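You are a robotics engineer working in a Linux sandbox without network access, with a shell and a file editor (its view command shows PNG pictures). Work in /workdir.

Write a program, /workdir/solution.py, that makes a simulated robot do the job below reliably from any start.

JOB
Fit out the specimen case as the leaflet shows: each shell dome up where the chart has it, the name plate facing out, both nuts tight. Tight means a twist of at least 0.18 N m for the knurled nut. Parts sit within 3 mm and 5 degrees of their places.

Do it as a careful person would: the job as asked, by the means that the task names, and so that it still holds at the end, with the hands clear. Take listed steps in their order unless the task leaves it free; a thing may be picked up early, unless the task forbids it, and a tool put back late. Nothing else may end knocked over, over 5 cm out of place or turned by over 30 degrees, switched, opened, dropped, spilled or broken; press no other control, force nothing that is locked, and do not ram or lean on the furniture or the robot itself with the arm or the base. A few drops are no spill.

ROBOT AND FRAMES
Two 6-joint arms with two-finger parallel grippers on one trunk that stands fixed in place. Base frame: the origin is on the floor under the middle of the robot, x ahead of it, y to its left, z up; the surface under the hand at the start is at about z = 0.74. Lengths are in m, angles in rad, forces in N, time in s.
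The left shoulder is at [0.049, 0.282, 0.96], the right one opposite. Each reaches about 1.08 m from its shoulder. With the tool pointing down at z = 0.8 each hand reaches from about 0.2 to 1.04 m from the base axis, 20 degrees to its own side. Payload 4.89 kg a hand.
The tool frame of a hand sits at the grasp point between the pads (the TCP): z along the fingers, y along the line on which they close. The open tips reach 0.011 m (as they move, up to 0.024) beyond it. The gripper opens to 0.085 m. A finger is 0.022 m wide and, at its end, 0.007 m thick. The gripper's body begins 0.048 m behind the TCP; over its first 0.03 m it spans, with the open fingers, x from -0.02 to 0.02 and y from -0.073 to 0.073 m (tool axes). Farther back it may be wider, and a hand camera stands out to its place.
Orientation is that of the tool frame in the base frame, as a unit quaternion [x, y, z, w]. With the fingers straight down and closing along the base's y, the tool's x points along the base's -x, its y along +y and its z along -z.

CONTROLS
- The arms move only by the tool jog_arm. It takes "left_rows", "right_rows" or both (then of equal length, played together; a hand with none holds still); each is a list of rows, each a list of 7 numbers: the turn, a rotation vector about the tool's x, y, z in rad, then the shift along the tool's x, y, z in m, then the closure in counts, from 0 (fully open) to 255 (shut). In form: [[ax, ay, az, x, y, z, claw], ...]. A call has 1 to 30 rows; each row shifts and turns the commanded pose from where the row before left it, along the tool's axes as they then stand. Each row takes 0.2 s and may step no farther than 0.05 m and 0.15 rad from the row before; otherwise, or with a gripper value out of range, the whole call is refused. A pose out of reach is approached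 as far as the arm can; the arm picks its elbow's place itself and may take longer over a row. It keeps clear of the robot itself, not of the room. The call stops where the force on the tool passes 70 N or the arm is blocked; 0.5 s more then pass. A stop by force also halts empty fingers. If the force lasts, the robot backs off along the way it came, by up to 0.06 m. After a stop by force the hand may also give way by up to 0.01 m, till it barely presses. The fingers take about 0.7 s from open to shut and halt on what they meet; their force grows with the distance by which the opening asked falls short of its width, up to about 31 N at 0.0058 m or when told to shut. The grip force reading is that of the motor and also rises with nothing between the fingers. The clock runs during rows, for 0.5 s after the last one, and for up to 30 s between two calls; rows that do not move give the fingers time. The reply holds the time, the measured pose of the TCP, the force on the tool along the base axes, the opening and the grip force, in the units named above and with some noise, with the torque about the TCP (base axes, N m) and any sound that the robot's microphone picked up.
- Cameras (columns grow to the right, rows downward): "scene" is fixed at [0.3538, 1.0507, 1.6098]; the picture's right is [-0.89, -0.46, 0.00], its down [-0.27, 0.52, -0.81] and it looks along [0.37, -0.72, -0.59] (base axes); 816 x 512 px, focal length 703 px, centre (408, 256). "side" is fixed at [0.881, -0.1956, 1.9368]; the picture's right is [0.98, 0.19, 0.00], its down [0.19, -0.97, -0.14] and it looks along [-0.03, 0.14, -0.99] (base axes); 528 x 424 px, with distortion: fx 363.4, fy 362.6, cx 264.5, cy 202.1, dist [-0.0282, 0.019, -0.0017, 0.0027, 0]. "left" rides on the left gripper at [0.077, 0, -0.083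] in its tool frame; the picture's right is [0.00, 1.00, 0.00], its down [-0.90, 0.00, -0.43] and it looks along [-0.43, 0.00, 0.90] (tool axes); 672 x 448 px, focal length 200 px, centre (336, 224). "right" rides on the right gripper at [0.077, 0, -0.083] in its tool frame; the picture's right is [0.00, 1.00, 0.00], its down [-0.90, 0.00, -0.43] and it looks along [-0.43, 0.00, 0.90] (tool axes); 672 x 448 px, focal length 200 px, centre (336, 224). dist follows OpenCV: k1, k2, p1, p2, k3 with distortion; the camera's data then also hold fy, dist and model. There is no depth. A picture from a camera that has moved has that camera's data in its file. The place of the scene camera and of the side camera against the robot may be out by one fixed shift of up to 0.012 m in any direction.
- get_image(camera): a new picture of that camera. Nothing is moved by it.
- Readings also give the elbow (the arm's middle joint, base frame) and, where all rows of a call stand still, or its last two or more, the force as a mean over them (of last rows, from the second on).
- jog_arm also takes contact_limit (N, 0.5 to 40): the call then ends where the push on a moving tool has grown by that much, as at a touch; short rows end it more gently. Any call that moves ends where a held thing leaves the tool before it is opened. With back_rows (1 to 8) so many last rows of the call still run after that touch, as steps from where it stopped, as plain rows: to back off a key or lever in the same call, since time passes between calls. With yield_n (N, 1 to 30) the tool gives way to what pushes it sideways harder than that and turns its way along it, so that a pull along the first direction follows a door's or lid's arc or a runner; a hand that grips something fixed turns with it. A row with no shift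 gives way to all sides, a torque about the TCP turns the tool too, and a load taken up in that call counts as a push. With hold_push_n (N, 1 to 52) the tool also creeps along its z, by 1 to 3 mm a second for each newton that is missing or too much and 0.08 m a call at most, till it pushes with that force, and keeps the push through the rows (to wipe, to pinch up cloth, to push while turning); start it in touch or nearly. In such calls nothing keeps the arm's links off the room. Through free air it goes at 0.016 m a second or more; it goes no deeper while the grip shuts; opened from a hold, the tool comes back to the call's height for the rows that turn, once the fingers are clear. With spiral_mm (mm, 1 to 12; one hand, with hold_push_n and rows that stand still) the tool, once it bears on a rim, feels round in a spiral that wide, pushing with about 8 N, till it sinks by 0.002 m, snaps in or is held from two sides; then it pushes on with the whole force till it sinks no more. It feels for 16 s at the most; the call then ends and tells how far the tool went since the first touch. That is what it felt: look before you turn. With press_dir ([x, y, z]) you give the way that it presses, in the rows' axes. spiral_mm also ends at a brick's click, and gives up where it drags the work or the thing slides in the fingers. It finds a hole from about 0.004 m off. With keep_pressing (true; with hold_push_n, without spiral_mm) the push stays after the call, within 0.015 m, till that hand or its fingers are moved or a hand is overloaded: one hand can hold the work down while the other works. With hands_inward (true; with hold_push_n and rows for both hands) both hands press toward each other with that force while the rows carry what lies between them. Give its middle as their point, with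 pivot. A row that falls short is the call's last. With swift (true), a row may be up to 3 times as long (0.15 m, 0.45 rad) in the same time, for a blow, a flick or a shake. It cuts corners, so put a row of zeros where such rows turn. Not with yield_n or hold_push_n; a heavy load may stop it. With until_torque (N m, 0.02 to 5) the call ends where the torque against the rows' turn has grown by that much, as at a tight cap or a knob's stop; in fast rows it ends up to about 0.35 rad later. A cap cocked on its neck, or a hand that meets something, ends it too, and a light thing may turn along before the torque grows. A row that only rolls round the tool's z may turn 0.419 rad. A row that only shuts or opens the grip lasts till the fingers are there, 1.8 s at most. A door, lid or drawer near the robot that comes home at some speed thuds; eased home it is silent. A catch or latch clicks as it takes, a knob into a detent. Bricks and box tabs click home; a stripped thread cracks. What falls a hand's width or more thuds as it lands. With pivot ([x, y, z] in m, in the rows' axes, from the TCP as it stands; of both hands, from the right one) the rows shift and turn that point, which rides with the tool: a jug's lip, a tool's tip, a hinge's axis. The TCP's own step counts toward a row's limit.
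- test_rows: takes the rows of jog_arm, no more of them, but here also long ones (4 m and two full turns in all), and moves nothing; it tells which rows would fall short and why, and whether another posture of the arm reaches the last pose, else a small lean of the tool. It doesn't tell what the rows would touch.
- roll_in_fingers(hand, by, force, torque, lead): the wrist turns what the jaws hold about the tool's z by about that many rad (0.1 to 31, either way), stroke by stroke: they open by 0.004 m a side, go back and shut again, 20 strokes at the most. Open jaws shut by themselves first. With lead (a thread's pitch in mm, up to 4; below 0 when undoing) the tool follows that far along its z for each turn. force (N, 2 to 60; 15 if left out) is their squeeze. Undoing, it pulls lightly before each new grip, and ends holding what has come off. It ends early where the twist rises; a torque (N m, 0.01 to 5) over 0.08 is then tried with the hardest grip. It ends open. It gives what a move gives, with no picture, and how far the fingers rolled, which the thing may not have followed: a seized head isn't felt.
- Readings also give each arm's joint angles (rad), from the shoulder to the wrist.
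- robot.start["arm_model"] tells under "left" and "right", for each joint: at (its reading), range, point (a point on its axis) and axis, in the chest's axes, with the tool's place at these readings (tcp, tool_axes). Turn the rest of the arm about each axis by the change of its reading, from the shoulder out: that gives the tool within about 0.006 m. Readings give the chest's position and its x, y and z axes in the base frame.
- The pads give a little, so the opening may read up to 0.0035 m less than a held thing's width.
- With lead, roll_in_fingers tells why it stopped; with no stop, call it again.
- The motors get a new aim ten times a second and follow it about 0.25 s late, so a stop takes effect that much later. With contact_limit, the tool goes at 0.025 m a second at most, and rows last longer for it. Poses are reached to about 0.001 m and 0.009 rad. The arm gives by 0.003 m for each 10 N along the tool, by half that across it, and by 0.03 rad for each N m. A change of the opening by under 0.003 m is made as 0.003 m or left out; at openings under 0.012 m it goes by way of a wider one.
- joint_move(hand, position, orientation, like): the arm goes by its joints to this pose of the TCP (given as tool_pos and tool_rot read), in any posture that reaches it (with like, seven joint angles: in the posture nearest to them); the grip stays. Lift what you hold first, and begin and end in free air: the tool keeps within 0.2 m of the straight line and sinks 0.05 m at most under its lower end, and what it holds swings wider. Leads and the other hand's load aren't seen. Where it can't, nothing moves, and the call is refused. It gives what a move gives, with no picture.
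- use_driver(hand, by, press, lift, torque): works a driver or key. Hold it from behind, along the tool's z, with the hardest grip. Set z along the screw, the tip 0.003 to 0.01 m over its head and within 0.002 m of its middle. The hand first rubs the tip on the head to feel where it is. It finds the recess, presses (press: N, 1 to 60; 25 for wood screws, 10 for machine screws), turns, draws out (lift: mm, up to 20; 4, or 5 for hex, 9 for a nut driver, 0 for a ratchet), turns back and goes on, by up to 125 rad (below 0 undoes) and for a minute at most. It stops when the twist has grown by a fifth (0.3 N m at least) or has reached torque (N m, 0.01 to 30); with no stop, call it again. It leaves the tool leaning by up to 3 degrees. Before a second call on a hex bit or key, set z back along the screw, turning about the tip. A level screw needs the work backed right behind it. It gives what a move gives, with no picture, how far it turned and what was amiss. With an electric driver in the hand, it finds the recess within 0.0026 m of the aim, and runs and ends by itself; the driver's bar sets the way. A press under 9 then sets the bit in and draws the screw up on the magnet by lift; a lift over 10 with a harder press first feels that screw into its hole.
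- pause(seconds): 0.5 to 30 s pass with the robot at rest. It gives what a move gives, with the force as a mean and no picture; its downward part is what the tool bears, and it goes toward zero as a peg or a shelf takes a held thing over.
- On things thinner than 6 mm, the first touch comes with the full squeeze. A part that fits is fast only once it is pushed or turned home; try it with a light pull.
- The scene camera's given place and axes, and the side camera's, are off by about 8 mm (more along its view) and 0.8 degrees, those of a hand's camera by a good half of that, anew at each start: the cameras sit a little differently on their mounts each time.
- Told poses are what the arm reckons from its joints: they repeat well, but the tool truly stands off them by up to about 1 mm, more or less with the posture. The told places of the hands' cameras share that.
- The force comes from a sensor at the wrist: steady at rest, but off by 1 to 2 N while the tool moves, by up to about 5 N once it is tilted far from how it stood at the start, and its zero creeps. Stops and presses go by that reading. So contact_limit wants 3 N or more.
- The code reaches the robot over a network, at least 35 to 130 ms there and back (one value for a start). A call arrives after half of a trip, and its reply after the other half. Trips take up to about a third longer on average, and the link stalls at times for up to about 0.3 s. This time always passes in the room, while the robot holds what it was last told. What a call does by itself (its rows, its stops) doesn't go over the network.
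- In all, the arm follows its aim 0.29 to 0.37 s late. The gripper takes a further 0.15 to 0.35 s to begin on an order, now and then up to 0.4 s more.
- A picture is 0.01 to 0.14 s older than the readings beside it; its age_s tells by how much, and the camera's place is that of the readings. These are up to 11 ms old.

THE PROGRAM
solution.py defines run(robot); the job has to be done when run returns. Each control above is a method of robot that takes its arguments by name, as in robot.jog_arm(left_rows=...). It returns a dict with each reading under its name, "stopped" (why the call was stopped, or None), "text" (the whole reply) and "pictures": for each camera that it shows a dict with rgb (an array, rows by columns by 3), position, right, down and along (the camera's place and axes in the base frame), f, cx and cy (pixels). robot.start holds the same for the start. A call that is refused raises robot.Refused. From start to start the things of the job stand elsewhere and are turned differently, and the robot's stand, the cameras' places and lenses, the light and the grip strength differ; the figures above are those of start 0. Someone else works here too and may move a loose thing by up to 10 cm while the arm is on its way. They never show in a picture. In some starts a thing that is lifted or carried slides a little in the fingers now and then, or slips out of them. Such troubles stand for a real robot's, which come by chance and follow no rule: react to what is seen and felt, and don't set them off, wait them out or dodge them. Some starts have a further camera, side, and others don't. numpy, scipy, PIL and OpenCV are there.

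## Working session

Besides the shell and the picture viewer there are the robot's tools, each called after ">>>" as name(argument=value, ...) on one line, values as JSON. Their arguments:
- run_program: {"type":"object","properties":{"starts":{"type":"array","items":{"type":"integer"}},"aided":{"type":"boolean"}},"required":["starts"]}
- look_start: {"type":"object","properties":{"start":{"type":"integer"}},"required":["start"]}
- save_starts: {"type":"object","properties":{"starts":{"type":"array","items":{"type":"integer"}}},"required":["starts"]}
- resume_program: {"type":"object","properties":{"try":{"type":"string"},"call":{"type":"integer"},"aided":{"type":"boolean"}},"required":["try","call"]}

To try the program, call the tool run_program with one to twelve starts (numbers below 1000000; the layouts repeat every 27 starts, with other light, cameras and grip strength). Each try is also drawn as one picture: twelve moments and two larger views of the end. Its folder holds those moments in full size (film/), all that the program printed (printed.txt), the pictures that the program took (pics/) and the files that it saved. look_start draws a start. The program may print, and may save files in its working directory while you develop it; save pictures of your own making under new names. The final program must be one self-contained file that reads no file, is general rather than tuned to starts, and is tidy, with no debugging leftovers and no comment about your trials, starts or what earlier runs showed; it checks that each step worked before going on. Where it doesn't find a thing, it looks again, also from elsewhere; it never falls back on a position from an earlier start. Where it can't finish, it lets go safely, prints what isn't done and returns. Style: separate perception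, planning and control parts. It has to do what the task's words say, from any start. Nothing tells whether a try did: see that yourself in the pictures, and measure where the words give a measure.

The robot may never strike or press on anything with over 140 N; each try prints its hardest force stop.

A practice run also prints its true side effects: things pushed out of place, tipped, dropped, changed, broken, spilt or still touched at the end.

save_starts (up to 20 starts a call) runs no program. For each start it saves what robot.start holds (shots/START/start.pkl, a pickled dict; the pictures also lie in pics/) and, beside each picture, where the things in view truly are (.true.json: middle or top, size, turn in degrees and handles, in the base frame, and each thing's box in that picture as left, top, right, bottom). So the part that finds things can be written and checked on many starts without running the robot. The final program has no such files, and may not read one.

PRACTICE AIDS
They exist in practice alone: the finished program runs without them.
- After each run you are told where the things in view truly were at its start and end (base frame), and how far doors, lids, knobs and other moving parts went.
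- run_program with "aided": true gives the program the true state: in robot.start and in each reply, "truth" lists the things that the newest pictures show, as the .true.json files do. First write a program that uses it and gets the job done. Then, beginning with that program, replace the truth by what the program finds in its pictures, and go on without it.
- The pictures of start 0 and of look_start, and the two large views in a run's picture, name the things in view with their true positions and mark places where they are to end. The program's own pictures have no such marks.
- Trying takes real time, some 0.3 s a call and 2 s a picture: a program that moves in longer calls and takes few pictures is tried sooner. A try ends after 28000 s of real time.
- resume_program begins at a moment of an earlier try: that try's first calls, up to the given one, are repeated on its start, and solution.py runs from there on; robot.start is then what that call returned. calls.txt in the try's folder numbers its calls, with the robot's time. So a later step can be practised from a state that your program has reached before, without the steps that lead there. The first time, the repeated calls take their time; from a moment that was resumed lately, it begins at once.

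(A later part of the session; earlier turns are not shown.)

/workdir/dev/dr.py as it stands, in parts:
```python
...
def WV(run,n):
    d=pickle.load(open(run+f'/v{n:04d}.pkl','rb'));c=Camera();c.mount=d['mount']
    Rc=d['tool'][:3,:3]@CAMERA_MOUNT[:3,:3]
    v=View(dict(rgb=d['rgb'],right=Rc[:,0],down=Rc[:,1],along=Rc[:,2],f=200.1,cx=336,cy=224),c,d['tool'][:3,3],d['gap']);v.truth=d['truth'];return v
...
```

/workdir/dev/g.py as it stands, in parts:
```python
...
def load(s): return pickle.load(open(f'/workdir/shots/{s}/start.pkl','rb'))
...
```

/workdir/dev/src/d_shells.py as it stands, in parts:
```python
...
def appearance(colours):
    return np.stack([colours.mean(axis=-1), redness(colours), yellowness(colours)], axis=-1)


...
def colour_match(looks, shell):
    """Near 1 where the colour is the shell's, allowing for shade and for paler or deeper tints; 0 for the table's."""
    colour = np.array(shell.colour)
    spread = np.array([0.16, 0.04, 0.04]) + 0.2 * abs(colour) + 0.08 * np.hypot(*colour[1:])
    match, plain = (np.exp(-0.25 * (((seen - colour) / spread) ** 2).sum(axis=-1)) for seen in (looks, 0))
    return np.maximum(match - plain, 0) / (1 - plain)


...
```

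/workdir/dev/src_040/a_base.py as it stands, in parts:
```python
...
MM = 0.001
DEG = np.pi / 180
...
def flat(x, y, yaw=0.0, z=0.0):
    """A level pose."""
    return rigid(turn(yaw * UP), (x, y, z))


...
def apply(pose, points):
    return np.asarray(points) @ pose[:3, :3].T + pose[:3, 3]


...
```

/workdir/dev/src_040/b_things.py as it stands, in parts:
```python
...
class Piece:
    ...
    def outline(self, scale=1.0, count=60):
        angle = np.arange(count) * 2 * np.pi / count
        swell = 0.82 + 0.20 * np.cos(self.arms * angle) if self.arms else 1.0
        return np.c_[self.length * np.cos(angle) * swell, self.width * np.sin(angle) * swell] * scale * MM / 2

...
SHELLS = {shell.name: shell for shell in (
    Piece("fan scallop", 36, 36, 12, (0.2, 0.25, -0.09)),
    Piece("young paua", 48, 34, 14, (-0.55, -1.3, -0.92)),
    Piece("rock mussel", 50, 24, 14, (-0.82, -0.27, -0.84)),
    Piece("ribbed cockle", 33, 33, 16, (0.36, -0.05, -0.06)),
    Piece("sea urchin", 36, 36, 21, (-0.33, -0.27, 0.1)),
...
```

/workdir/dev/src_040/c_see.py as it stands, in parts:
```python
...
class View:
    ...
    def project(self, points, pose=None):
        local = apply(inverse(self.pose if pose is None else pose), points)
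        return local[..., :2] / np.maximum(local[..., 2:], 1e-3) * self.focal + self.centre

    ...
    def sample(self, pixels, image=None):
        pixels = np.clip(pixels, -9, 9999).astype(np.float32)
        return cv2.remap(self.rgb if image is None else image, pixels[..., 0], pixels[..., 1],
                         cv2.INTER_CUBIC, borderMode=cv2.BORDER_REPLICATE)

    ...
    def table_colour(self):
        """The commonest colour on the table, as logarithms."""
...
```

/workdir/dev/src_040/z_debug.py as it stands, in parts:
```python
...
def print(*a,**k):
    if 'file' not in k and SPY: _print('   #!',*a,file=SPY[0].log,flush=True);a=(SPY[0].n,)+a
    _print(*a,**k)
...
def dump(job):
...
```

```bash
cd /workdir/dev; cat src/f_ctl.py; cat off.py dr.py; cat src/z_debug.py | head -95
```

```text
# ======================================================================================
# Control
# ======================================================================================


class Trouble(Exception):
    """A step didn't work."""


class Hand:
    """One arm with its gripper and camera.

    Jogs are relative, so the commanded pose is tracked in `aim`. The body that the fingers hold is the `load`;
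    its pose follows the hand until it is let go or lost.
    """

    DEAD_BAND = np.array([0.0007] * 3 + [0.006] * 3)

    def __init__(self, robot, side):
        self.robot, self.side, self.camera = robot, side, Camera()
        self.load = self.last_load = self.in_hand = None
        self._read(robot.start)
        self.aim, self.opening = self.pose, self.gap

    def _read(self, reply):
        rotation = Rotation.from_quat(reply[f"{self.side}_tool_rot"]).as_matrix()
        self.pose = rigid(rotation, reply[f"{self.side}_tool_pos"])
        self.gap, self.squeeze = reply[f"{self.side}_finger_gap"], reply[f"{self.side}_finger_force"]
        self.joints = reply[f"{self.side}_joint angles"]
        if self.load:
            self.load.pose = self.pose @ self.in_hand
            if not self.pinching or "left the tool" in (reply["stopped"] or ""):
                self.load = None

    def _call(self, control, **arguments):
        """Returns why the call was stopped, or None."""
        try:
            reply = control(**arguments)
        except self.robot.Refused as refusal:
            raise Trouble(f"the robot refused: {refusal}") from refusal
        self._read(reply)
        return reply["stopped"]

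    def offset_from(self, pose):
        """The measured pose less the given one: three shifts and three turns, in the base's axes."""
        return np.r_[self.pose[:3, 3] - pose[:3, 3], turn_vector(self.pose[:3, :3] @ pose[:3, :3].T)]

    def _jog(self, way, **options):
        """Plays a way that begins at the aim. Returns why it was stopped, or None."""
        claw = int(np.clip(round((0.0853 - self.opening) / 0.000333), 0, 255))
        steps = [inverse(start) @ end for start, end in zip(way, way[1:])]
        rows = [[*map(float, turn_vector(step[:3, :3])), *map(float, step[:3, 3]), claw] for step in steps]
        stopped = self._call(self.robot.jog_arm, **{f"{self.side}_rows": rows}, **options)
        aim = way[-1]
        if stopped:
            passed = way_through(way, 0.0005)
            aim = min(passed, key=lambda pose: np.linalg.norm(self.offset_from(pose) * (1, 1, 1, 0.1, 0.1, 0.1)))
        offset = self.offset_from(aim)
        offset -= np.clip(offset, -self.DEAD_BAND, self.DEAD_BAND)
        self.aim = rigid(turn(offset[3:]) @ aim[:3, :3], aim[:3, 3] + offset[:3])
        return stopped

    def move(self, *poses, step=0.04, **options):
        """Goes through the poses in straight lines. Returns why it was stopped, or None."""
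        way = way_through([self.aim, *poses], step)[1:]
        for first in range(0, len(way), 28):
            stopped = self._jog([self.aim] + way[first:first + 28], **options)
            if stopped:
                return stopped
        return None

    def go(self, *poses, step=0.04):
        """A move through free air, which nothing should stop."""
        stopped = self.move(*poses, step=step)
        if stopped:
            raise Trouble(f"the {self.side} hand was {stopped}")

    def rise(self, height, step=0.04):
        self.go(raised(self.aim, height), step=step)

    def travel(self, pose, z=CLEAR_Z, step=0.04):
        self.go(*over_the_top(self.side, self.aim, pose, z), step=step)

    def tool_at(self, place):
        """The pose of the tool that brings its load to that place."""
        return place @ inverse(self.in_hand)

    def carry(self, end, way=None):
        """Takes the load along a way, or else above all that stands on the table, and feels its way down to the end."""
        self.check_hold()
        z = CARRY_Z + end[2, 3] - (end @ self.in_hand)[2, 3]
        self.go(*(way or over_the_top(self.side, self.aim, end, z)[:-1]), step=0.02)
        self.check_hold()
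        if np.linalg.norm((end - self.aim)[:3, 3]) > 2 * MM and self.touch(end, 8, 0.005):
            self.rise(0.003)
        self.check_hold()

    def touch(self, pose, limit=4.0, step=0.0025):
        """Feels its way toward the pose. Returns how far short of it the hand ended."""
        stopped = self.move(pose, step=step, contact_limit=limit)
        return float(np.linalg.norm(self.offset_from(pose)[:3])) if stopped else 0.0

    def set_opening(self, opening):
        self.opening = opening
        if self._jog([self.aim, self.aim]):
            self._jog([self.aim, self.aim])

    @property
    def pinching(self):
        return self.opening == 0 and self.gap > 1.5 * MM

    def grasp(self, body, least, most):
        """Shuts the fingers on a body, whose width between them has to lie within these bounds."""
        self.set_opening(0)
        if not least < self.gap < most:
            self.set_opening(min(self.gap + 0.008, OPEN))
            raise Trouble(f"the {self.side} hand missed its grip")
        self.load = self.last_load = body
        self.in_hand = inverse(self.pose) @ body.pose

    def check_hold(self):
        if not self.load:
            raise Trouble(f"the {self.side} hand lost what it held")

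    def load_is_at(self, pose):
        """Corrects the grip by what was seen or felt."""
        self.check_hold()
        self.load.pose, self.in_hand = pose, inverse(self.pose) @ pose

    def screw(self, angle, lead, torque):
        """Turns what the jaws hold, stroke by stroke, and ends open. Returns whether the twist stopped it."""
        self.load = None
        stopped = self._call(self.robot.roll_in_fingers, hand=self.side, by=angle, lead=lead, torque=torque)
        self.aim, self.opening = self.pose, self.gap
        return any(word in (stopped or "") for word in ("torque", "too hard"))

    def unwind(self):
        """Rolls the upright tool back to yaw 0, the way round that the wrist allows."""
        shares = np.linspace(0, 1, 15) * (self.joints[0] - self.joints[-1])
        self._jog([self.aim @ flat(0, 0, share) for share in shares])

    def look(self):
        picture = self.robot.get_image(camera=self.side)["pictures"][self.side]
        return View(picture, self.camera, self.pose[:3, 3], self.gap)


# offline helpers
import glob,pickle,json,sys,time,os
for _f in sorted(glob.glob('/workdir/dev/src/[a-y]_*.py')): exec(compile(open(_f).read(),_f,'exec'))
def V(f,cam):
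    p=pickle.load(open(f,'rb'));return View(p,cam,p['tp'],p['gap'])
def truth(s):
    out={}
    for f in glob.glob(f'/workdir/shots/{s}/pics/*.true.json'):
        d=json.load(open(f));d=d if isinstance(d,list) else d.get('things',d)
        for t in d: out[(t['name'],tuple(t['centre']))]=t
    return list(out.values())
def draw(view,bodies,sc=2):
    im=cv2.resize(view.rgb[:,:,::-1].astype(np.uint8),None,fx=sc,fy=sc,interpolation=cv2.INTER_CUBIC)
    for b in bodies:
        P=apply(b.pose,b.shape.points);uv=view.project(P);ok=view.sees(uv)&~hidden_behind(P,view.pose[:3,3],bodies)
        for u in uv[ok]: cv2.circle(im,tuple(np.round((u+.5)*sc-.5).astype(int)),1,(255,0,0),-1)
    return np.ascontiguousarray(im[::-1,::-1])
def sheet(ims,cols,name='a'):
    ims=list(ims)
    while len(ims)%cols: ims.append(ims[0]*0)
    cv2.imwrite(f'/workdir/v/{name}.png',np.vstack([np.hstack(ims[i:i+cols]) for i in range(0,len(ims),cols)]))
def ps(p): return '(%.1f %.1f %.1f yaw %.2f)'%(*(p[:3,3]*1000),yaw_of(p)/DEG)
def ms(c):
    d=inverse(CAMERA_MOUNT)@c.mount;return np.round(np.r_[d[:3,3],turn_vector(d[:3,:3])]*1000,1)
def W(run,n):
    f=glob.glob(f'/workdir/runs/{run}*/v{n:04d}.pkl')[0];d=pickle.load(open(f,'rb'));c=Camera();c.mount=d['mount']
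    Rc=d['tool'][:3,:3]@CAMERA_MOUNT[:3,:3]
    return View(dict(rgb=d['rgb'],right=Rc[:,0],down=Rc[:,1],along=Rc[:,2],f=200.1,cx=336,cy=224),c,d['tool'][:3,3],d['gap'])
def state(run,st): return pickle.load(open(glob.glob(f'/workdir/runs/{run}*/state_{st}.pkl')[0],'rb'))[1]
from off import *
import re
def drops(pat='029'):
    out=[]
    for run in sorted(glob.glob(f'/workdir/runs/{pat}*'),key=lambda r:int(r.split('start')[1])):
        sh={}
        for l in open(run+'/log.txt'):
            m=re.match(r'\s+# SHOT (\w+) (\d+)',l)
            if m: sh.setdefault(m[1],[]).append(int(m[2]))
        for tag,ns in sh.items(): out.append((run,tag,ns,pickle.load(open(run+f'/drop_{tag}.pkl','rb'))))
    return out
def WV(run,n):
    d=pickle.load(open(run+f'/v{n:04d}.pkl','rb'));c=Camera();c.mount=d['mount']
    Rc=d['tool'][:3,:3]@CAMERA_MOUNT[:3,:3]
    v=View(dict(rgb=d['rgb'],right=Rc[:,0],down=Rc[:,1],along=Rc[:,2],f=200.1,cx=336,cy=224),c,d['tool'][:3,3],d['gap']);v.truth=d['truth'];return v
if __name__=='__main__':
    ims=[]
    for i,(run,tag,ns,d) in enumerate(drops()):
        v=WV(run,ns[0]);name={'0':'long divider','5':'name plate'}.get(tag,'short divider')
        T=min((t for t in v.truth if t['name']==name),key=lambda t:np.hypot(*(np.array(t['centre'][:2])-d[0][:2,3]))+.02*abs(wrap(t['yaw']*DEG-yaw_of(d[0]),np.pi)),default=None)
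        if T: print(i,run.split('_')[-1],tag,'from',ps(d[0]),'moved',np.round((np.array(T['centre'])-np.r_[d[0][:2,3],TABLE])*1e3),'dyaw %.0f'%(wrap(T['yaw']*DEG-yaw_of(d[0]))/DEG),'tilt',T['tilt'],T['foot_top_z'])
        u=v.project(np.r_[d[0][:2,3],.76]).astype(int)
        im=cv2.getRectSubPix(v.rgb[:,:,::-1].astype(np.uint8),(220,170),(float(u[0]),float(u[1])))[::-1,::-1]
        im=cv2.resize(np.ascontiguousarray(im),None,fx=1.5,fy=1.5,interpolation=cv2.INTER_CUBIC);cv2.putText(im,f'{i}',(3,18),0,.7,(0,0,255),2);ims.append(im)
    sheet(ims,6)
import pickle,os,traceback
def ps(p): return '(%.1f %.1f %.1f yaw %.2f)'%(*(p[:3,3]*1000),yaw_of(p)/DEG)
def ms(c):
    d=inverse(CAMERA_MOUNT)@c.mount;return np.round(np.r_[d[:3,3],turn_vector(d[:3,:3])]*1000,1)
class Spy:
    def __init__(s,r): s.r=r;s.start=r.start;s.Refused=r.Refused;s.n=CALL0;s.truth=None;s.log=open('log.txt','w')
    def __getattr__(s,name):
        def f(**kw):
            o=getattr(s.r,name)(**kw);s.n+=1
            if o.get('pictures'): s.truth=o.get('truth')
            side='left' if 'left_rows' in kw or kw.get('hand')=='left' else 'right'
            if name not in('get_image','test_rows'):
                print(s.n,name,side,len(kw.get(side+'_rows',[])),{k:v for k,v in kw.items() if 'rows' not in k},'t',o['time'],o[side+'_tool_pos'],o[side+'_tool_rot'],'F',o[side+'_ft_force'],'M',o[side+'_moment'],'gap',o[side+'_finger_gap'],o[side+'_finger_force'],o['stopped'],'|',' '.join(l for l in o['text'].split('\n') if not l.startswith(('left_','right_','chest','time'))),file=s.log,flush=True)
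            else: print(s.n,name,kw.get('camera'),file=s.log,flush=True)
            return o
        return f
_print=print
def fmt(x):
    if isinstance(x,(float,np.floating)): return '%.2f'%x
    if isinstance(x,np.ndarray): return str(np.round(x,2))
    return str(x)
def note(*a):
    if a and a[0] is not None: _print('   #',*map(fmt,a),file=SPY[0].log,flush=True)
def print(*a,**k):
    if 'file' not in k and SPY: _print('   #!',*a,file=SPY[0].log,flush=True);a=(SPY[0].n,)+a
    _print(*a,**k)
SPY=[]
_look=Hand.look
def _look2(self):
    v=_look(self);v.n=SPY[0].n
    pickle.dump(dict(rgb=v.rgb.astype(np.uint8),tool=v.tool,mount=v.camera.mount,gap=self.gap,side=self.side,truth=SPY[0].truth),open('v%04d.pkl'%v.n,'wb'));return v
Hand.look=_look2
def dump(job):
    bodies=[]
    def d(o):
        if isinstance(o,Body):
            if not any(o is b for b in bodies): bodies.append(o)
            return ('Body',([k for k,v in globals().items() if v is o.shape]+[o.shape.boxes])[0],o.pose,o.freedom,[o is b for b in bodies].index(True))
        if isinstance(o,Hand): return ('Hand',o.aim,o.opening,o.camera.mount)
        if isinstance(o,list): return ('list',[d(x) for x in o])
        if isinstance(o,dict): return ('dict',{getattr(k,'name',k):d(x) for k,x in o.items()})
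        if isinstance(o,Piece): return ('piece',o.name)
        if isinstance(o,set): return ('raw',set())
        return ('raw',o)
    return {k:d(v) for k,v in vars(job).items()}
BODIES={}
def undump(d,old=None):
    P={**SHELLS,**{n.name:n for n in NUTS}}
    if d[0]=='Body': return BODIES.setdefault(d[4],Body(globals()[d[1]] if isinstance(d[1],str) else Shape(np.zeros((0,3)),np.zeros((0,3)),d[1]),d[2],d[3]))
    if d[0]=='Hand': old.aim,old.opening,old.camera.mount=d[1:];return old
    if d[0]=='list': return [undump(x) for x in d[1]]
    if d[0]=='dict': return {P.get(k,k):undump(x) for k,x in d[1].items()}
    if d[0]=='piece': return P[d[1]]
    return d[1]
def _cp(job,name):
    pickle.dump((SPY[0].n,dump(job)),open('state_%s.pkl'%name.replace(' ','_'),'wb'));note('DONE',name)
Job.checkpoint=_cp
def _true(job,piece,pose):
    for t in SPY[0].truth or []:
        if t['name']==piece.name:
            P=flat(*t['centre'][:2],t['yaw']*DEG,t['foot_top_z'][0]);return 'TRUE '+ps(inverse(job.case.pose)@P)+' tilt %s'%t['tilt']
    return ''
Job.true=_true
def final(job,name='final'):
    import json
    o=SPY[0].get_image(camera='scene');json.dump(o.get('truth'),open(name+'.json','w'))
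def run(robot):
    SPY.clear();BODIES.clear();SPY.append(Spy(robot));job=Job(SPY[0])
    if STATE:
        import base64
        for k,d in pickle.loads(base64.b64decode(STATE)).items(): setattr(job,k,undump(d,getattr(job,k,None)))
    try:
        for st in STAGES:
            if '\n' in st: exec(st,dict(globals(),job=job,self=job,R=job.right,L=job.left));continue
            first,last=st.replace('_',' ').split(':');on=not first;stop=False
            for stage,steps in job.stages().items():
                if 'shells' in stage and job.case is None: continue
                todo=[]
                for s in steps():
                    on=on or s[0]==first
                    if on and not stop: todo.append(s)
                    stop=stop or s[0]==last
                undone=job.finish(todo)
                if undone:
                    print('FAILED',undone)
                    break
                if stage=='checking the shells' and todo: job.park(job.left);final(job,'open')
                if stop: break
        for h in (job.left,job.right): job.park(h)
        final(job)
    except Exception: print(traceback.format_exc()[-700:])
```

View /workdir/runs/041_start266/film.png

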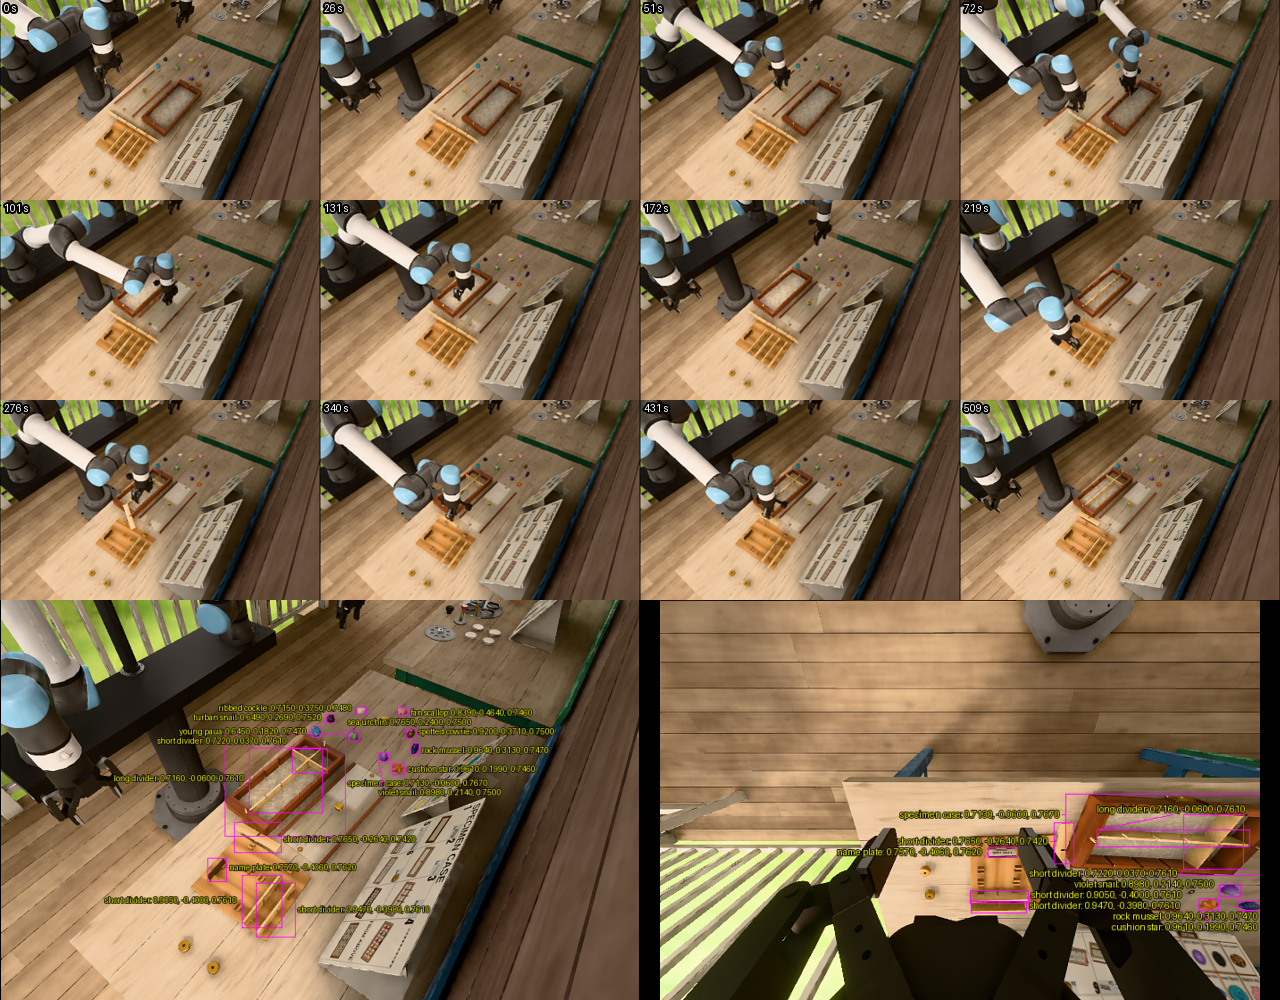

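```bash
cd /workdir/dev; P=../runs/041_start266/pics; ls $P | grep png | tail -42 | tr '\n' ' '; echo; sed -n '150,330p' ../runs/041_start266/calls.txt | awk '{printf "%s:%s%s ",$1,$2,($4=="get_image"?"*":"")}'
```

```text
078_right.png 081_right.png 083_right.png 085_right.png 088_right.png 090_right.png 094_left.png 096_left.png 098_left.png 102_right.png 111_right.png 114_right.png 124_right.png 132_right.png 134_right.png 137_right.png 146_right.png 158_right.png 160_right.png 162_right.png 164_right.png 166_right.png 177_right.png 179_right.png 181_right.png 183_right.png 185_right.png 196_right.png 198_right.png 200_right.png 202_right.png 204_right.png 218_right.png 220_right.png 222_right.png 224_right.png 226_right.png 240_right.png 242_right.png 244_right.png 246_right.png 248_right.png 
150:323.0* 151:324.8 152:324.9* 153:340.2 154:345.7 155:346.7 156:348.3 157:350.0 158:351.2 159:352.4 160:358.7 161:358.8* 162:360.8 163:360.9* 164:362.8 165:362.9* 166:365.1 167:365.2* 168:367.0 169:367.1* 170:381.7 171:384.2 172:385.6 173:390.8 174:392.7 175:394.6 176:400.0 177:403.6 178:404.8 179:405.9 180:408.5 181:408.6* 182:410.4 183:410.5* 184:412.4 185:412.5* 186:414.7 187:414.8* 188:416.6 189:416.7* 190:431.5 191:434.1 192:435.4 193:440.5 194:442.5 195:444.4 196:449.8 197:453.5 198:454.7 199:455.8 200:458.4 201:458.5* 202:460.3 203:460.4* 204:462.2 205:462.3* 206:464.4 207:464.6* 208:466.3 209:466.4* 210:481.4 211:483.9 212:485.3 213:490.4 214:492.4 215:494.2 216:499.6 217:503.2 218:504.4 219:505.5 220:509.3 
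```

```bash
cd /workdir/dev; P=../runs/041_start266/pics; python3 mont.py a 4 0.66 100,60,570,400r $P/{124,132,134,137,146,158,160,177,179,196,198,218,220,240,242,244}_right.png; cat src/d_tumbled.py
```

```text
# ---- Dividers, the plate and the lid after a fall: the outline of the face that is uppermost is looked for.


@dataclass(eq=False)
class Face:
    """A counter-clockwise outline, its pose in the thing, and the tint by which it stands out."""
    outline: Shape
    frame: np.ndarray
    tint: object


def lightness(colours):
    return colours.mean(axis=-1)


def likeness(colour, spread):
    return lambda colours: np.exp(-0.5 * (((appearance(colours) - colour) / spread) ** 2).sum(axis=-1))


SLATE, WHITE = likeness((-0.95, 0.14, 0.13), (0.35, 0.12, 0.2)), likeness((0.35, -0.05, -0.09), (0.2, 0.08, 0.12))


def loop(corners, z=0.0):
    """The edges round a level polygon; the long ones get their points more thinly."""
    pairs = zip(corners, np.roll(corners, -1, axis=0))
    return [line((*a, z), (*b, z), 1.5 + np.linalg.norm(b - a) / 14) for a, b in pairs]


def strip_faces(strip, notches=(), side=1, tints=(lightness,) * 3):
    """The top, the front and the back of a strip. Its notches are in the upper side (1) or the lower one (-1)."""
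    half, thick, height = strip.boxes[0, 1] / MM
    rim = [(x + dx, y) for x in reversed(notches) for dx, y in ((3, height / 2), (3, 0), (-3, 0), (-3, height / 2))]
    flank = side * np.array([(-half, -height / 2), (half, -height / 2), (half, height / 2), *rim, (-half, height / 2)])
    top = np.array([(-half, -thick), (half, -thick), (half, thick), (-half, thick)])
    front = rigid(turn((np.pi / 2, 0, 0)), (0, -thick * MM, height * MM / 2))
    frames = flat(0, 0, 0, height * MM), front, flat(0, 0, np.pi) @ front
    return [Face(shape_from_mm(loop(corners)), *rest) for corners, *rest in zip((top, flank, flank), frames, tints)]


def lid_faces():
    rail = np.array([(-181.5, 67.5), (181.5, 67.5), (181.5, 77.5), (-181.5, 77.5)])
    rails_and_knob = shape_from_mm([*loop(rail), *loop(-rail), ring((0, 0, 16.6), 11, 12)])
    return [Face(rails_and_knob, flat(0, 0, 0, 7.9 * MM), redness)]


FACES = {LONG_DIVIDER: strip_faces(LONG_DIVIDER, SHORT_SLOTS_MM), SHORT_DIVIDER: strip_faces(SHORT_DIVIDER, (0,), -1),
         PLATE: strip_faces(PLATE, tints=(SLATE, WHITE, SLATE)), LID: lid_faces()}


def face_edges(view, face, blank):
    """The directions in which the face's outline would run along the edges of a picture, but for known bodies."""
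    valid = view.clear.astype(np.uint8)
    for body in blank:
        for low, high in body.shape.boxes:
            corners = view.project(apply(body.pose, list(product(*zip(low - MM, high + MM)))))
            cv2.fillConvexPoly(valid, cv2.convexHull(corners.clip(-9999, 9999).astype(np.int32)), 0)
    tint = face.tint(cv2.GaussianBlur(np.log(view.rgb + 8), (0, 0), 0.7) - view.table_colour())
    slope = cv2.Sobel(tint, -1, 1, 0) + 1j * cv2.Sobel(tint, -1, 0, 1)
    return 1j * slope / np.hypot(abs(slope), 0.4) * valid


def find_face(face, near, doubt, views, blank):
    """The merit and the pose of a face that lies about level near a pose: random poses are bettered step by step."""
    random, count = np.random.default_rng(0), 100000
    length, width, _ = np.maximum(face.outline.points.max(axis=0), 0.012)
    poses = np.tile(np.eye(4), (count, 1, 1))
    angles = random.normal(0, (9 * doubt, 0.012 / length, 10 * DEG), (count, 3)) + (yaw_of(near @ face.frame), 0, 0)
    poses[:, :3, :3] = Rotation.from_euler("ZYX", angles).as_matrix()
    poses[:, :2, 3] = random.normal(near[:2, 3], doubt, (count, 2))
    poses[:, 2, 3] = TABLE + face.frame[2, 3] * face.frame[2, 2] + random.triangular(0, 0.008, 0.055, count)
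    spread = np.array([3, 1, 1, 1 / width, 1 / length, 1 / length]) * MM
    edges = [face_edges(view, face, blank) for view in views]
    for blur, keep in zip((3, 2.5, 2, 2, 1.5, 1.5, 1.2, 1, 0.7, 0.5, 0.5),
                          (700, 400, 300, 200, 100, 70, 50, 40, 30, 20, 1)):
        merits = np.mean([edge_merits(face.outline, poses, *pair, blur, 1) for pair in zip(views, edges)], axis=0)
        merits -= 0.4 * (1 - poses[:, 2, 2])
        best = merits.reshape(-1, 50).argmax(axis=1) + np.arange(0, len(poses), 50)
        best = best[np.argsort(-merits[best])[:keep]]
        steps = random.normal(0, spread * blur, (keep * 50, 6)) * (random.random((keep * 50, 6)) < 0.4)
        poses, kept = stepped(poses[best].repeat(50, axis=0), steps), poses[best[0]]
    return merits[best[0]], kept


def find_fallen(body, doubt, views, blank):
    """The face that a fallen body shows uppermost, with its merit and its pose."""
    matches = [(face, *find_face(face, body.pose, doubt, views, blank)) for face in FACES[body.shape]]
    return max(matches, key=itemgetter(1))
```

View /workdir/v/a.png

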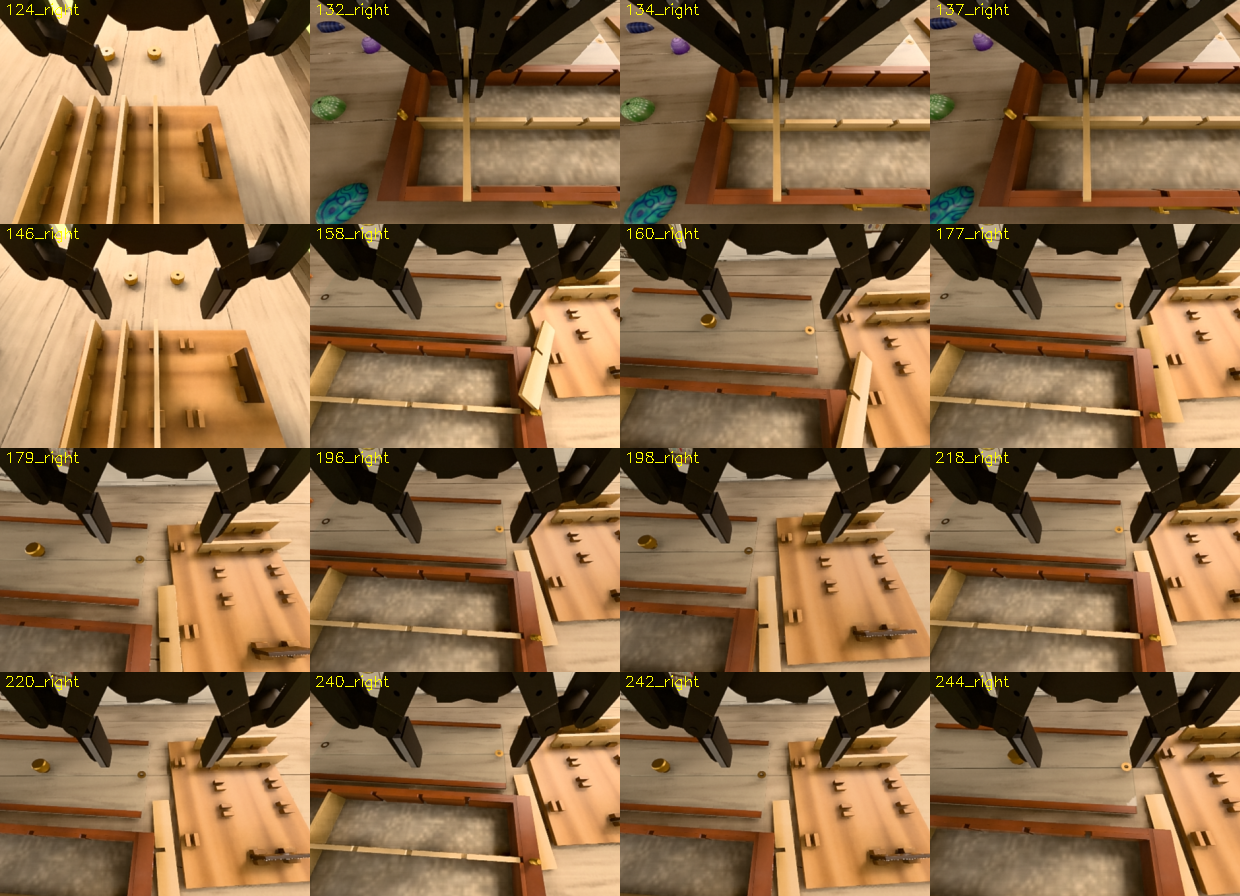

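```bash
cd /workdir; ls runs/*/log.txt | cut -d/ -f2 | cut -d_ -f1 | uniq -c | tr '\n' ' '; grep -h "# sight" runs/039_start247/log.txt | head -8; cat dev/build.py; cat dev/lg.sh; nproc; free -g | head -2
```

```text
      1 011       1 012       1 013       1 014       1 015       1 016       1 017       1 018       1 019       1 020       1 021       1 022       1 023       1 024       1 025       6 026      12 027       8 028      12 029       8 030       6 031      12 032       4 033       4 034      12 035      12 036      12 037      12 038      12 039       1 040 # python3 build.py stage1,stage2 [state.pkl]   |  python3 build.py final
import sys,glob,pickle,base64
src=''.join(open(f).read() for f in sorted(glob.glob('/workdir/dev/src/[a-y]_*.py')))
if sys.argv[1]=='final': src=''.join(l for l in src.splitlines(True) if not l.lstrip().startswith('note(')).rstrip()+'\n'
else:
    st,n=None,0
    if len(sys.argv)>2:
        n,d=pickle.load(open(sys.argv[2],'rb'));n=int(sys.argv[3]) if len(sys.argv)>3 else n;st=base64.b64encode(pickle.dumps(d)).decode();print('resume at call',n)
    stages=[open(s[1:]).read() if s[0]=='@' else s for s in sys.argv[1].split(',')]
    src+=f"STAGES={stages!r}\nSTATE={st!r}\nCALL0={n}\n"+open('/workdir/dev/src/z_debug.py').read()
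open('/workdir/solution.py','w').write(src);compile(src,'s','exec')
#!/bin/bash
# lg.sh run from to [width]
f=$(ls -d /workdir/runs/$1*|head -1)/log.txt
awk -v a=$2 -v b=$3 '{ if ($1 ~ /^[0-9]+$/) n=$1; if (n>=a && n<=b) print }' $f | sed -e 's/jog_arm //' -e "s/{'contact_limit': \([0-9.]*\)}/cl\1/" -e 's/ {}//' -e 's/ t [0-9.]* / /' -e 's/ M \[[^]]*\]//' -e 's/stopped in row \([0-9]*\) ([a-z]* hand): the force on the tool changed.*/TOUCH \1/' -e 's/stopped in row \([0-9]*\) ([a-z]* hand): the/STOP \1/' -e 's/ None.*//' -e 's/, /,/g' | cut -c1-${4:-150}
2
               total        used        free      shared  buff/cache   available
Mem:               3           0           3           0           0           3
```

```bash
cd /workdir; ls runs/039_start247 | head -20 | tr '\n' ' '; ls runs/039_start247/*.pkl | wc -l; ls runs/038*/v*.pkl 2>/dev/null | wc -l; ls runs/037*/v*.pkl | wc -l;  grep -h -B1 "sight" runs/039_start248/log.txt | head -12 | cut -c1-200; grep -c "sight" runs/03[5-9]*/log.txt | awk -F: '{s+=$2} END {print s}'; df -h /workdir | tail -1
```

```text
calls.txt film film.png final.json log.txt pics printed.txt solution.py state_case.pkl state_left_camera.pkl state_right_camera.pkl state_search_for_the_nuts.pkl state_search_for_the_shells.pkl state_survey.pkl v0003.pkl v0005.pkl v0007.pkl v0009.pkl v0011.pkl v0014.pkl 66
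1484
1328
181 get_image left
   # sight fan scallop 0.02 (795.9 269.9 740.0 yaw 0.00) 0.85 in case (397.7 -84.3 0.0 yaw -90.74) TRUE (396.8 -84.4 0.0 yaw -81.74) tilt 0
--
193 get_image right
   # sight fan scallop 0.02 (728.9 120.7 740.0 yaw 0.00) 0.93 in case (249.4 -15.4 0.0 yaw -90.74) TRUE (248.6 -15.5 0.0 yaw -82.74) tilt 0
--
   # refit case False (717.3 -129.3 740.0 yaw 90.73) 0.92 218 moved 0.44
   # sight fan scallop 0.02 (684.8 -259.2 748.0 yaw 0.00) 0.89 in case (-129.4 34.1 8.0 yaw -90.73) TRUE (-129.3 33.9 8.0 yaw -130.73) tilt 0
--
210 get_image left
   # sight young paua 0.02 (873.7 189.3 740.0 yaw 143.22) 1.29 in case (316.6 -160.5 0.0 yaw 52.49) TRUE (316.3 -160.8 0.0 yaw -126.73) tilt 0
--
2221
/dev/vda        252G   23G   60G  28% /
```

```bash
cd /workdir/dev; cat > ident.py <<'E'
from dr import *
rows=[]
for run in sorted(glob.glob('/workdir/runs/03[5-9]_*')):
    n=None
    for l in open(run+'/log.txt'):
        m=re.match(r'(\d+) get_image',l)
        if m: n=int(m[1])
        m=re.match(r'\s+# sight (\w+ \w+) ([\d.]+) \((\S+) (\S+) (\S+) yaw (\S+)\) (\S+) in case \((\S+) (\S+) .*?\)(?: TRUE \((\S+) (\S+) (\S+) yaw (\S+)\) tilt (\S+))?',l)
        if m and m[1] in SHELLS and os.path.exists(run+f'/v{n:04d}.pkl'):
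            sh=SHELLS[m[1]];pose=flat(float(m[3])*MM,float(m[4])*MM,float(m[6])*DEG,float(m[5])*MM)
            v=WV(run,n)
            pts=apply(pose,np.vstack([np.c_[sh.outline(s,40),np.full(40,0.6*sh.height*MM)] for s in (0.15,0.3,0.45,0.6,0.75)]))
            c=np.maximum(v.sample(v.project(pts)[None])[0],0)+8
            looks=appearance(np.log(c.mean(axis=0))-v.table_colour())
            err=np.hypot(float(m[8])-float(m[10]),float(m[9])-float(m[11])) if m[10] else -1
            rows.append((run[-12:],n,m[1],float(m[2]),float(m[7]),float(m[5])>745,err,float(m[14]) if m[14] else -1,looks,pose))
pickle.dump(rows,open('ident.pkl','wb'))
E
time python3 ident.py; cat > ident2.py <<'E'
from dr import *
rows=pickle.load(open('ident.pkl','rb'))
for name,sh in SHELLS.items():
    for inc in (False,True):
        L=np.array([r[8] for r in rows if r[2]==name and r[5]==inc and r[4]>0.5 and r[6]<4 and r[7]<30])
        print(name.ljust(15),inc,len(L),sh.colour,np.round(np.median(L,0),2),'lo',np.round(L.min(0),2),'hi',np.round(L.max(0),2))
E
python3 ident2.py
```

```text
fan scallop     False 82 (0.2, 0.25, -0.09) [ 0.18  0.28 -0.09] lo [ 0.03  0.18 -0.14] hi [ 0.29  0.32 -0.07]
fan scallop     True 98 (0.2, 0.25, -0.09) [-0.05  0.32 -0.05] lo [-0.25  0.25 -0.12] hi [ 0.27  0.4  -0.01]
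young paua      False 172 (-0.55, -1.3, -0.92) [-0.39 -1.22 -0.89] lo [-0.76 -1.67 -1.12] hi [-0.14 -0.76 -0.62]
young paua      True 103 (-0.55, -1.3, -0.92) [-0.52 -1.12 -0.81] lo [-0.9  -1.65 -1.11] hi [-0.19 -0.7  -0.57]
rock mussel     False 88 (-0.82, -0.27, -0.84) [-0.74 -0.28 -0.85] lo [-1.   -0.47 -1.22] hi [-0.38 -0.17 -0.57]
rock mussel     True 97 (-0.82, -0.27, -0.84) [-0.82 -0.19 -0.76] lo [-1.24 -0.39 -0.98] hi [-0.56 -0.13 -0.58]
ribbed cockle   False 100 (0.36, -0.05, -0.06) [ 0.35 -0.05 -0.06] lo [ 0.18 -0.08 -0.11] hi [ 0.51 -0.02 -0.03]
ribbed cockle   True 94 (0.36, -0.05, -0.06) [ 0.26 -0.01 -0.02] lo [ 0.07 -0.09 -0.09] hi [0.51 0.   0.01]
sea urchin      False 102 (-0.33, -0.27, 0.1) [-0.08 -0.33  0.01] lo [-0.46 -0.37 -0.01] hi [ 0.04 -0.3   0.09]
sea urchin      True 95 (-0.33, -0.27, 0.1) [-0.16 -0.28  0.07] lo [-0.41 -0.34 -0.  ] hi [ 0.08 -0.25  0.12]
spotted cowrie  False 71 (-0.7, 0.21, 0.38) [-0.4   0.18  0.28] lo [-0.72  0.14  0.17] hi [-0.28  0.26  0.48]
spotted cowrie  True 113 (-0.7, 0.21, 0.38) [-0.44  0.19  0.3 ] lo [-0.81  0.11  0.11] hi [-0.26  0.28  0.46]
turban snail    False 74 (-1.25, -0.06, -0.02) [-1.01 -0.06 -0.03] lo [-1.34 -0.15 -0.23] hi [-0.81  0.02  0.19]
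turban snail    True 91 (-1.25, -0.06, -0.02) [-1.01 -0.03  0.03] lo [-1.26 -0.11 -0.11] hi [-0.82  0.03  0.15]
violet snail    False 73 (-0.42, 0.27, -0.64) [-0.02  0.11 -0.54] lo [-0.18  0.09 -0.61] hi [ 0.07  0.15 -0.49]
violet snail    True 93 (-0.42, 0.27, -0.64) [-0.14  0.15 -0.48] lo [-0.37  0.12 -0.54] hi [ 0.09  0.2  -0.42]
cushion star    False 67 (-0.38, 0.42, 0.8) [-0.24  0.41  0.75] lo [-0.38  0.39  0.63] hi [-0.11  0.44  0.96]
cushion star    True 108 (-0.38, 0.42, 0.8) [-0.41  0.44  0.84] lo [-0.74  0.38  0.55] hi [-0.12  0.48  1.14]
wedge clam      False 91 (0.0, -0.02, 0.62) [0.04 0.01 0.62] lo [-0.6  -0.01  0.36] hi [0.23 0.15 0.77]
wedge clam      True 182 (0.0, -0.02, 0.62) [-0.3   0.06  0.67] lo [-0.8  -0.01  0.24] hi [0.16 0.18 1.05]
real	0m16.776s
user	0m9.845s
sys	0m1.955s
```

```bash
cd /workdir/dev; cat > ident2.py <<'E'
from dr import *
rows=pickle.load(open('ident.pkl','rb'))
S=list(SHELLS.values())
import collections
for name,sh in SHELLS.items():
    R=[r for r in rows if r[2]==name and r[4]>0.42 and r[6]<5]
    M=np.array([[colour_match(r[8],s) for s in S] for r in R]);k=S.index(sh)
    own=M[:,k];oth=np.delete(M,k,1).max(1)
    print(name.ljust(15),len(R),'own min %.2f q5 %.2f med %.2f'%(own.min(),np.quantile(own,.05),np.median(own)),'other max %.2f'%oth.max(),'margin min %.2f'%(own-oth).min(),[ (R[i][0],R[i][1],R[i][7],np.round(R[i][8],2).tolist()) for i in np.argsort(own-oth)[:2] if own[i]-oth[i]<0.1])
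print('low or wrong')
for r in rows:
    if r[4]<0.55 or r[6]>5:
        M=[colour_match(r[8],s) for s in S]
        print(r[0],r[1],r[2],r[3],'score',r[4],'incase' if r[5] else '','err %.0f'%r[6],'tilt',r[7],'own %.2f'%colour_match(r[8],SHELLS[r[2]]),'best',S[int(np.argmax(M))].name,'%.2f'%max(M))
E
python3 ident2.py
```

```text
fan scallop     181 own min 0.08 q5 0.26 med 0.81 other max 0.14 margin min 0.00 [('035_start209', 608, 0.0, [-0.20999999344348907, 0.4000000059604645, -0.029999999329447746]), ('038_start242', 388, 0.0, [-0.25, 0.33000001311302185, -0.05999999865889549])]
young paua      276 own min 0.40 q5 0.58 med 0.91 other max 0.06 margin min 0.34 []
rock mussel     185 own min 0.56 q5 0.69 med 0.90 other max 0.31 margin min 0.32 []
ribbed cockle   217 own min 0.30 q5 0.41 med 0.86 other max 0.06 margin min 0.29 []
sea urchin      197 own min 0.26 q5 0.35 med 0.65 other max 0.04 margin min 0.25 []
spotted cowrie  192 own min 0.09 q5 0.48 med 0.76 other max 0.50 margin min 0.05 [('039_start252', 432, 108.0, [-0.1899999976158142, 0.05000000074505806, 0.07000000029802322])]
turban snail    166 own min 0.00 q5 0.01 med 0.61 other max 0.23 margin min -0.23 [('038_start236', 250, 0.0, [-1.0099999904632568, 0.029999999329447746, 0.15000000596046448]), ('035_start204', 240, 0.0, [-1.1100000143051147, -0.14000000059604645, -0.23000000417232513])]
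violet snail    167 own min 0.32 q5 0.37 med 0.50 other max 0.09 margin min 0.29 []
cushion star    175 own min 0.45 q5 0.75 med 0.94 other max 0.18 margin min 0.45 []
wedge clam      273 own min 0.00 q5 0.00 med 0.70 other max 0.65 margin min -0.65 [('036_start220', 926, -1, [-0.46000000834465027, 0.17000000178813934, 0.7900000214576721]), ('036_start220', 974, -1, [-0.4699999988079071, 0.17000000178813934, 0.7900000214576721])]
low or wrong
035_start200 238 young paua 0.02 score 1.15 incase err 5 tilt 0.0 own 1.00 best young paua 1.00
035_start200 402 turban snail 0.02 score 0.18  err 526 tilt 0.0 own 0.07 best turban snail 0.07
035_start200 402 turban snail 0.11 score 0.44  err 598 tilt 0.0 own 0.18 best turban snail 0.18
035_start200 424 turban snail 0.02 score 0.19  err 512 tilt 0.0 own 0.02 best sea urchin 0.03
035_start200 424 turban snail 0.11 score 0.49  err 580 tilt 0.0 own 0.19 best turban snail 0.19
035_start200 519 turban snail 0.02 score 0.18  err 519 tilt 0.0 own 0.03 best sea urchin 0.04
035_start200 519 turban snail 0.11 score 0.49  err 583 tilt 0.0 own 0.17 best turban snail 0.17
035_start200 589 turban snail 0.02 score 0.2  err 472 tilt 0.0 own 0.00 best spotted cowrie 0.14
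035_start200 589 turban snail 0.11 score 0.41  err 582 tilt 0.0 own 0.14 best spotted cowrie 0.14
035_start200 611 turban snail 0.02 score 0.23  err 528 tilt 0.0 own 0.02 best sea urchin 0.04
035_start200 611 turban snail 0.11 score 0.44  err 586 tilt 0.0 own 0.14 best spotted cowrie 0.15
035_start200 696 turban snail 0.02 score 0.19  err 469 tilt 0.0 own 0.00 best spotted cowrie 0.21
035_start200 696 turban snail 0.11 score 0.48  err 582 tilt 0.0 own 0.23 best turban snail 0.23
035_start200 718 turban snail 0.02 score 0.18  err 473 tilt 0.0 own 0.00 best spotted cowrie 0.14
035_start200 718 turban snail 0.11 score 0.45  err 580 tilt 0.0 own 0.20 best turban snail 0.20
035_start200 774 turban snail 0.02 score 0.21  err 481 tilt 0.0 own 0.01 best spotted cowrie 0.12
035_start200 774 turban snail 0.11 score 0.46  err 590 tilt 0.0 own 0.29 best turban snail 0.29
035_start200 864 turban snail 0.02 score 0.21  err 468 tilt 0.0 own 0.00 best spotted cowrie 0.20
035_start200 864 turban snail 0.11 score 0.47  err 582 tilt 0.0 own 0.22 best turban snail 0.22
035_start201 412 young paua 0.02 score 0.29  err 1 tilt 0.0 own 1.00 best young paua 1.00
035_start203 248 spotted cowrie 0.02 score 0.49 incase err 1 tilt 0.0 own 0.75 best spotted cowrie 0.75
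035_start203 259 spotted cowrie 0.02 score 0.49 incase err 0 tilt 0.0 own 0.69 best spotted cowrie 0.69
035_start206 367 ribbed cockle 0.02 score 0.19  err 97 tilt 0.0 own 0.24 best ribbed cockle 0.24
035_start208 791 spotted cowrie 0.02 score 0.52 incase err 1 tilt 0.0 own 0.78 best spotted cowrie 0.78
035_start209 250 spotted cowrie 0.02 score 0.52 incase err 1 tilt 0.0 own 0.86 best spotted cowrie 0.86
035_start209 550 spotted cowrie 0.02 score 0.47 incase err 1 tilt 0.0 own 0.87 best spotted cowrie 0.87
035_start210 244 spotted cowrie 0.02 score 0.48 incase err 1 tilt 0.0 own 0.95 best spotted cowrie 0.95
035_start210 246 sea urchin 0.02 score 0.54  err 2 tilt 0.0 own 0.61 best sea urchin 0.61
035_start210 418 spotted cowrie 0.02 score 0.47 incase err 1 tilt 0.0 own 0.94 best spotted cowrie 0.94
036_start214 278 rock mussel 0.02 score 0.24  err 2 tilt 0.0 own 0.95 best rock mussel 0.95
036_start215 289 turban snail 0.02 score 0.38  err 2 tilt 0.0 own 0.50 best turban snail 0.50
036_start215 334 sea urchin 0.02 score 0.63 incase err 9 tilt 0.0 own 0.61 best sea urchin 0.61
036_start215 336 sea urchin 0.02 score 0.76 incase err 7 tilt 0.0 own 0.69 best sea urchin 0.69
036_start218 314 ribbed cockle 0.02 score 0.33 incase err 56 tilt 0.0 own 0.00 best cushion star 0.51
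036_start220 441 wedge clam 0.02 score 0.19 incase err -1 tilt -1 own 0.00 best ribbed cockle 0.09
038_start243 289 spotted cowrie 0.02 score 0.54 incase err 1 tilt 0.0 own 0.86 best spotted cowrie 0.86
038_start245 228 violet snail 0.02 score 0.8 incase err 7 tilt 0.0 own 0.49 best violet snail 0.49
038_start245 255 turban snail 0.02 score 0.11  err 4 tilt 0.0 own 0.85 best turban snail 0.85
038_start245 306 sea urchin 0.02 score 0.41  err 100 tilt 0.0 own 0.00 best fan scallop 0.99
038_start245 306 sea urchin 0.11 score 0.92 incase err 7 tilt 0.0 own 0.48 best sea urchin 0.48
038_start268 259 spotted cowrie 0.02 score 0.53 incase err 0 tilt 0.0 own 0.80 best spotted cowrie 0.80
038_start268 286 ribbed cockle 0.02 score 0.13  err 142 tilt 0.0 own 0.43 best ribbed cockle 0.43
039_start249 312 turban snail 0.02 score 0.54  err 1 tilt 0.0 own 0.90 best turban snail 0.90
039_start250 294 young paua 0.02 score 0.23  err 97 tilt 0.0 own 0.00 best ribbed cockle 0.14
039_start251 346 ribbed cockle 0.02 score 0.5 incase err 4 tilt 0.0 own 0.91 best ribbed cockle 0.91
039_start251 513 spotted cowrie 0.02 score 0.54 incase err 0 tilt 0.0 own 0.61 best spotted cowrie 0.61
039_start252 302 spotted cowrie 0.02 score 0.18  err 104 tilt 0.0 own 0.32 best spotted cowrie 0.32
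039_start253 365 ribbed cockle 0.02 score 0.0  err 61 tilt 0.0 own 0.00 best cushion star 0.37
039_start253 365 ribbed cockle 0.11 score 1.11 incase err 6 tilt 0.0 own 0.93 best ribbed cockle 0.93
039_start254 325 young paua 0.02 score 0.21  err 158 tilt 0.0 own 0.00 best ribbed cockle 0.47
039_start256 255 spotted cowrie 0.02 score 0.45 incase err 0 tilt 0.0 own 0.65 best spotted cowrie 0.65
039_start256 410 spotted cowrie 0.02 score 0.51 incase err 1 tilt 0.0 own 0.79 best spotted cowrie 0.79
039_start257 183 wedge clam 0.02 score 0.22  err -1 tilt -1 own 0.01 best sea urchin 0.02
039_start258 216 cushion star 0.02 score 0.0  err 84 tilt 0.0 own 0.31 best cushion star 0.31
```

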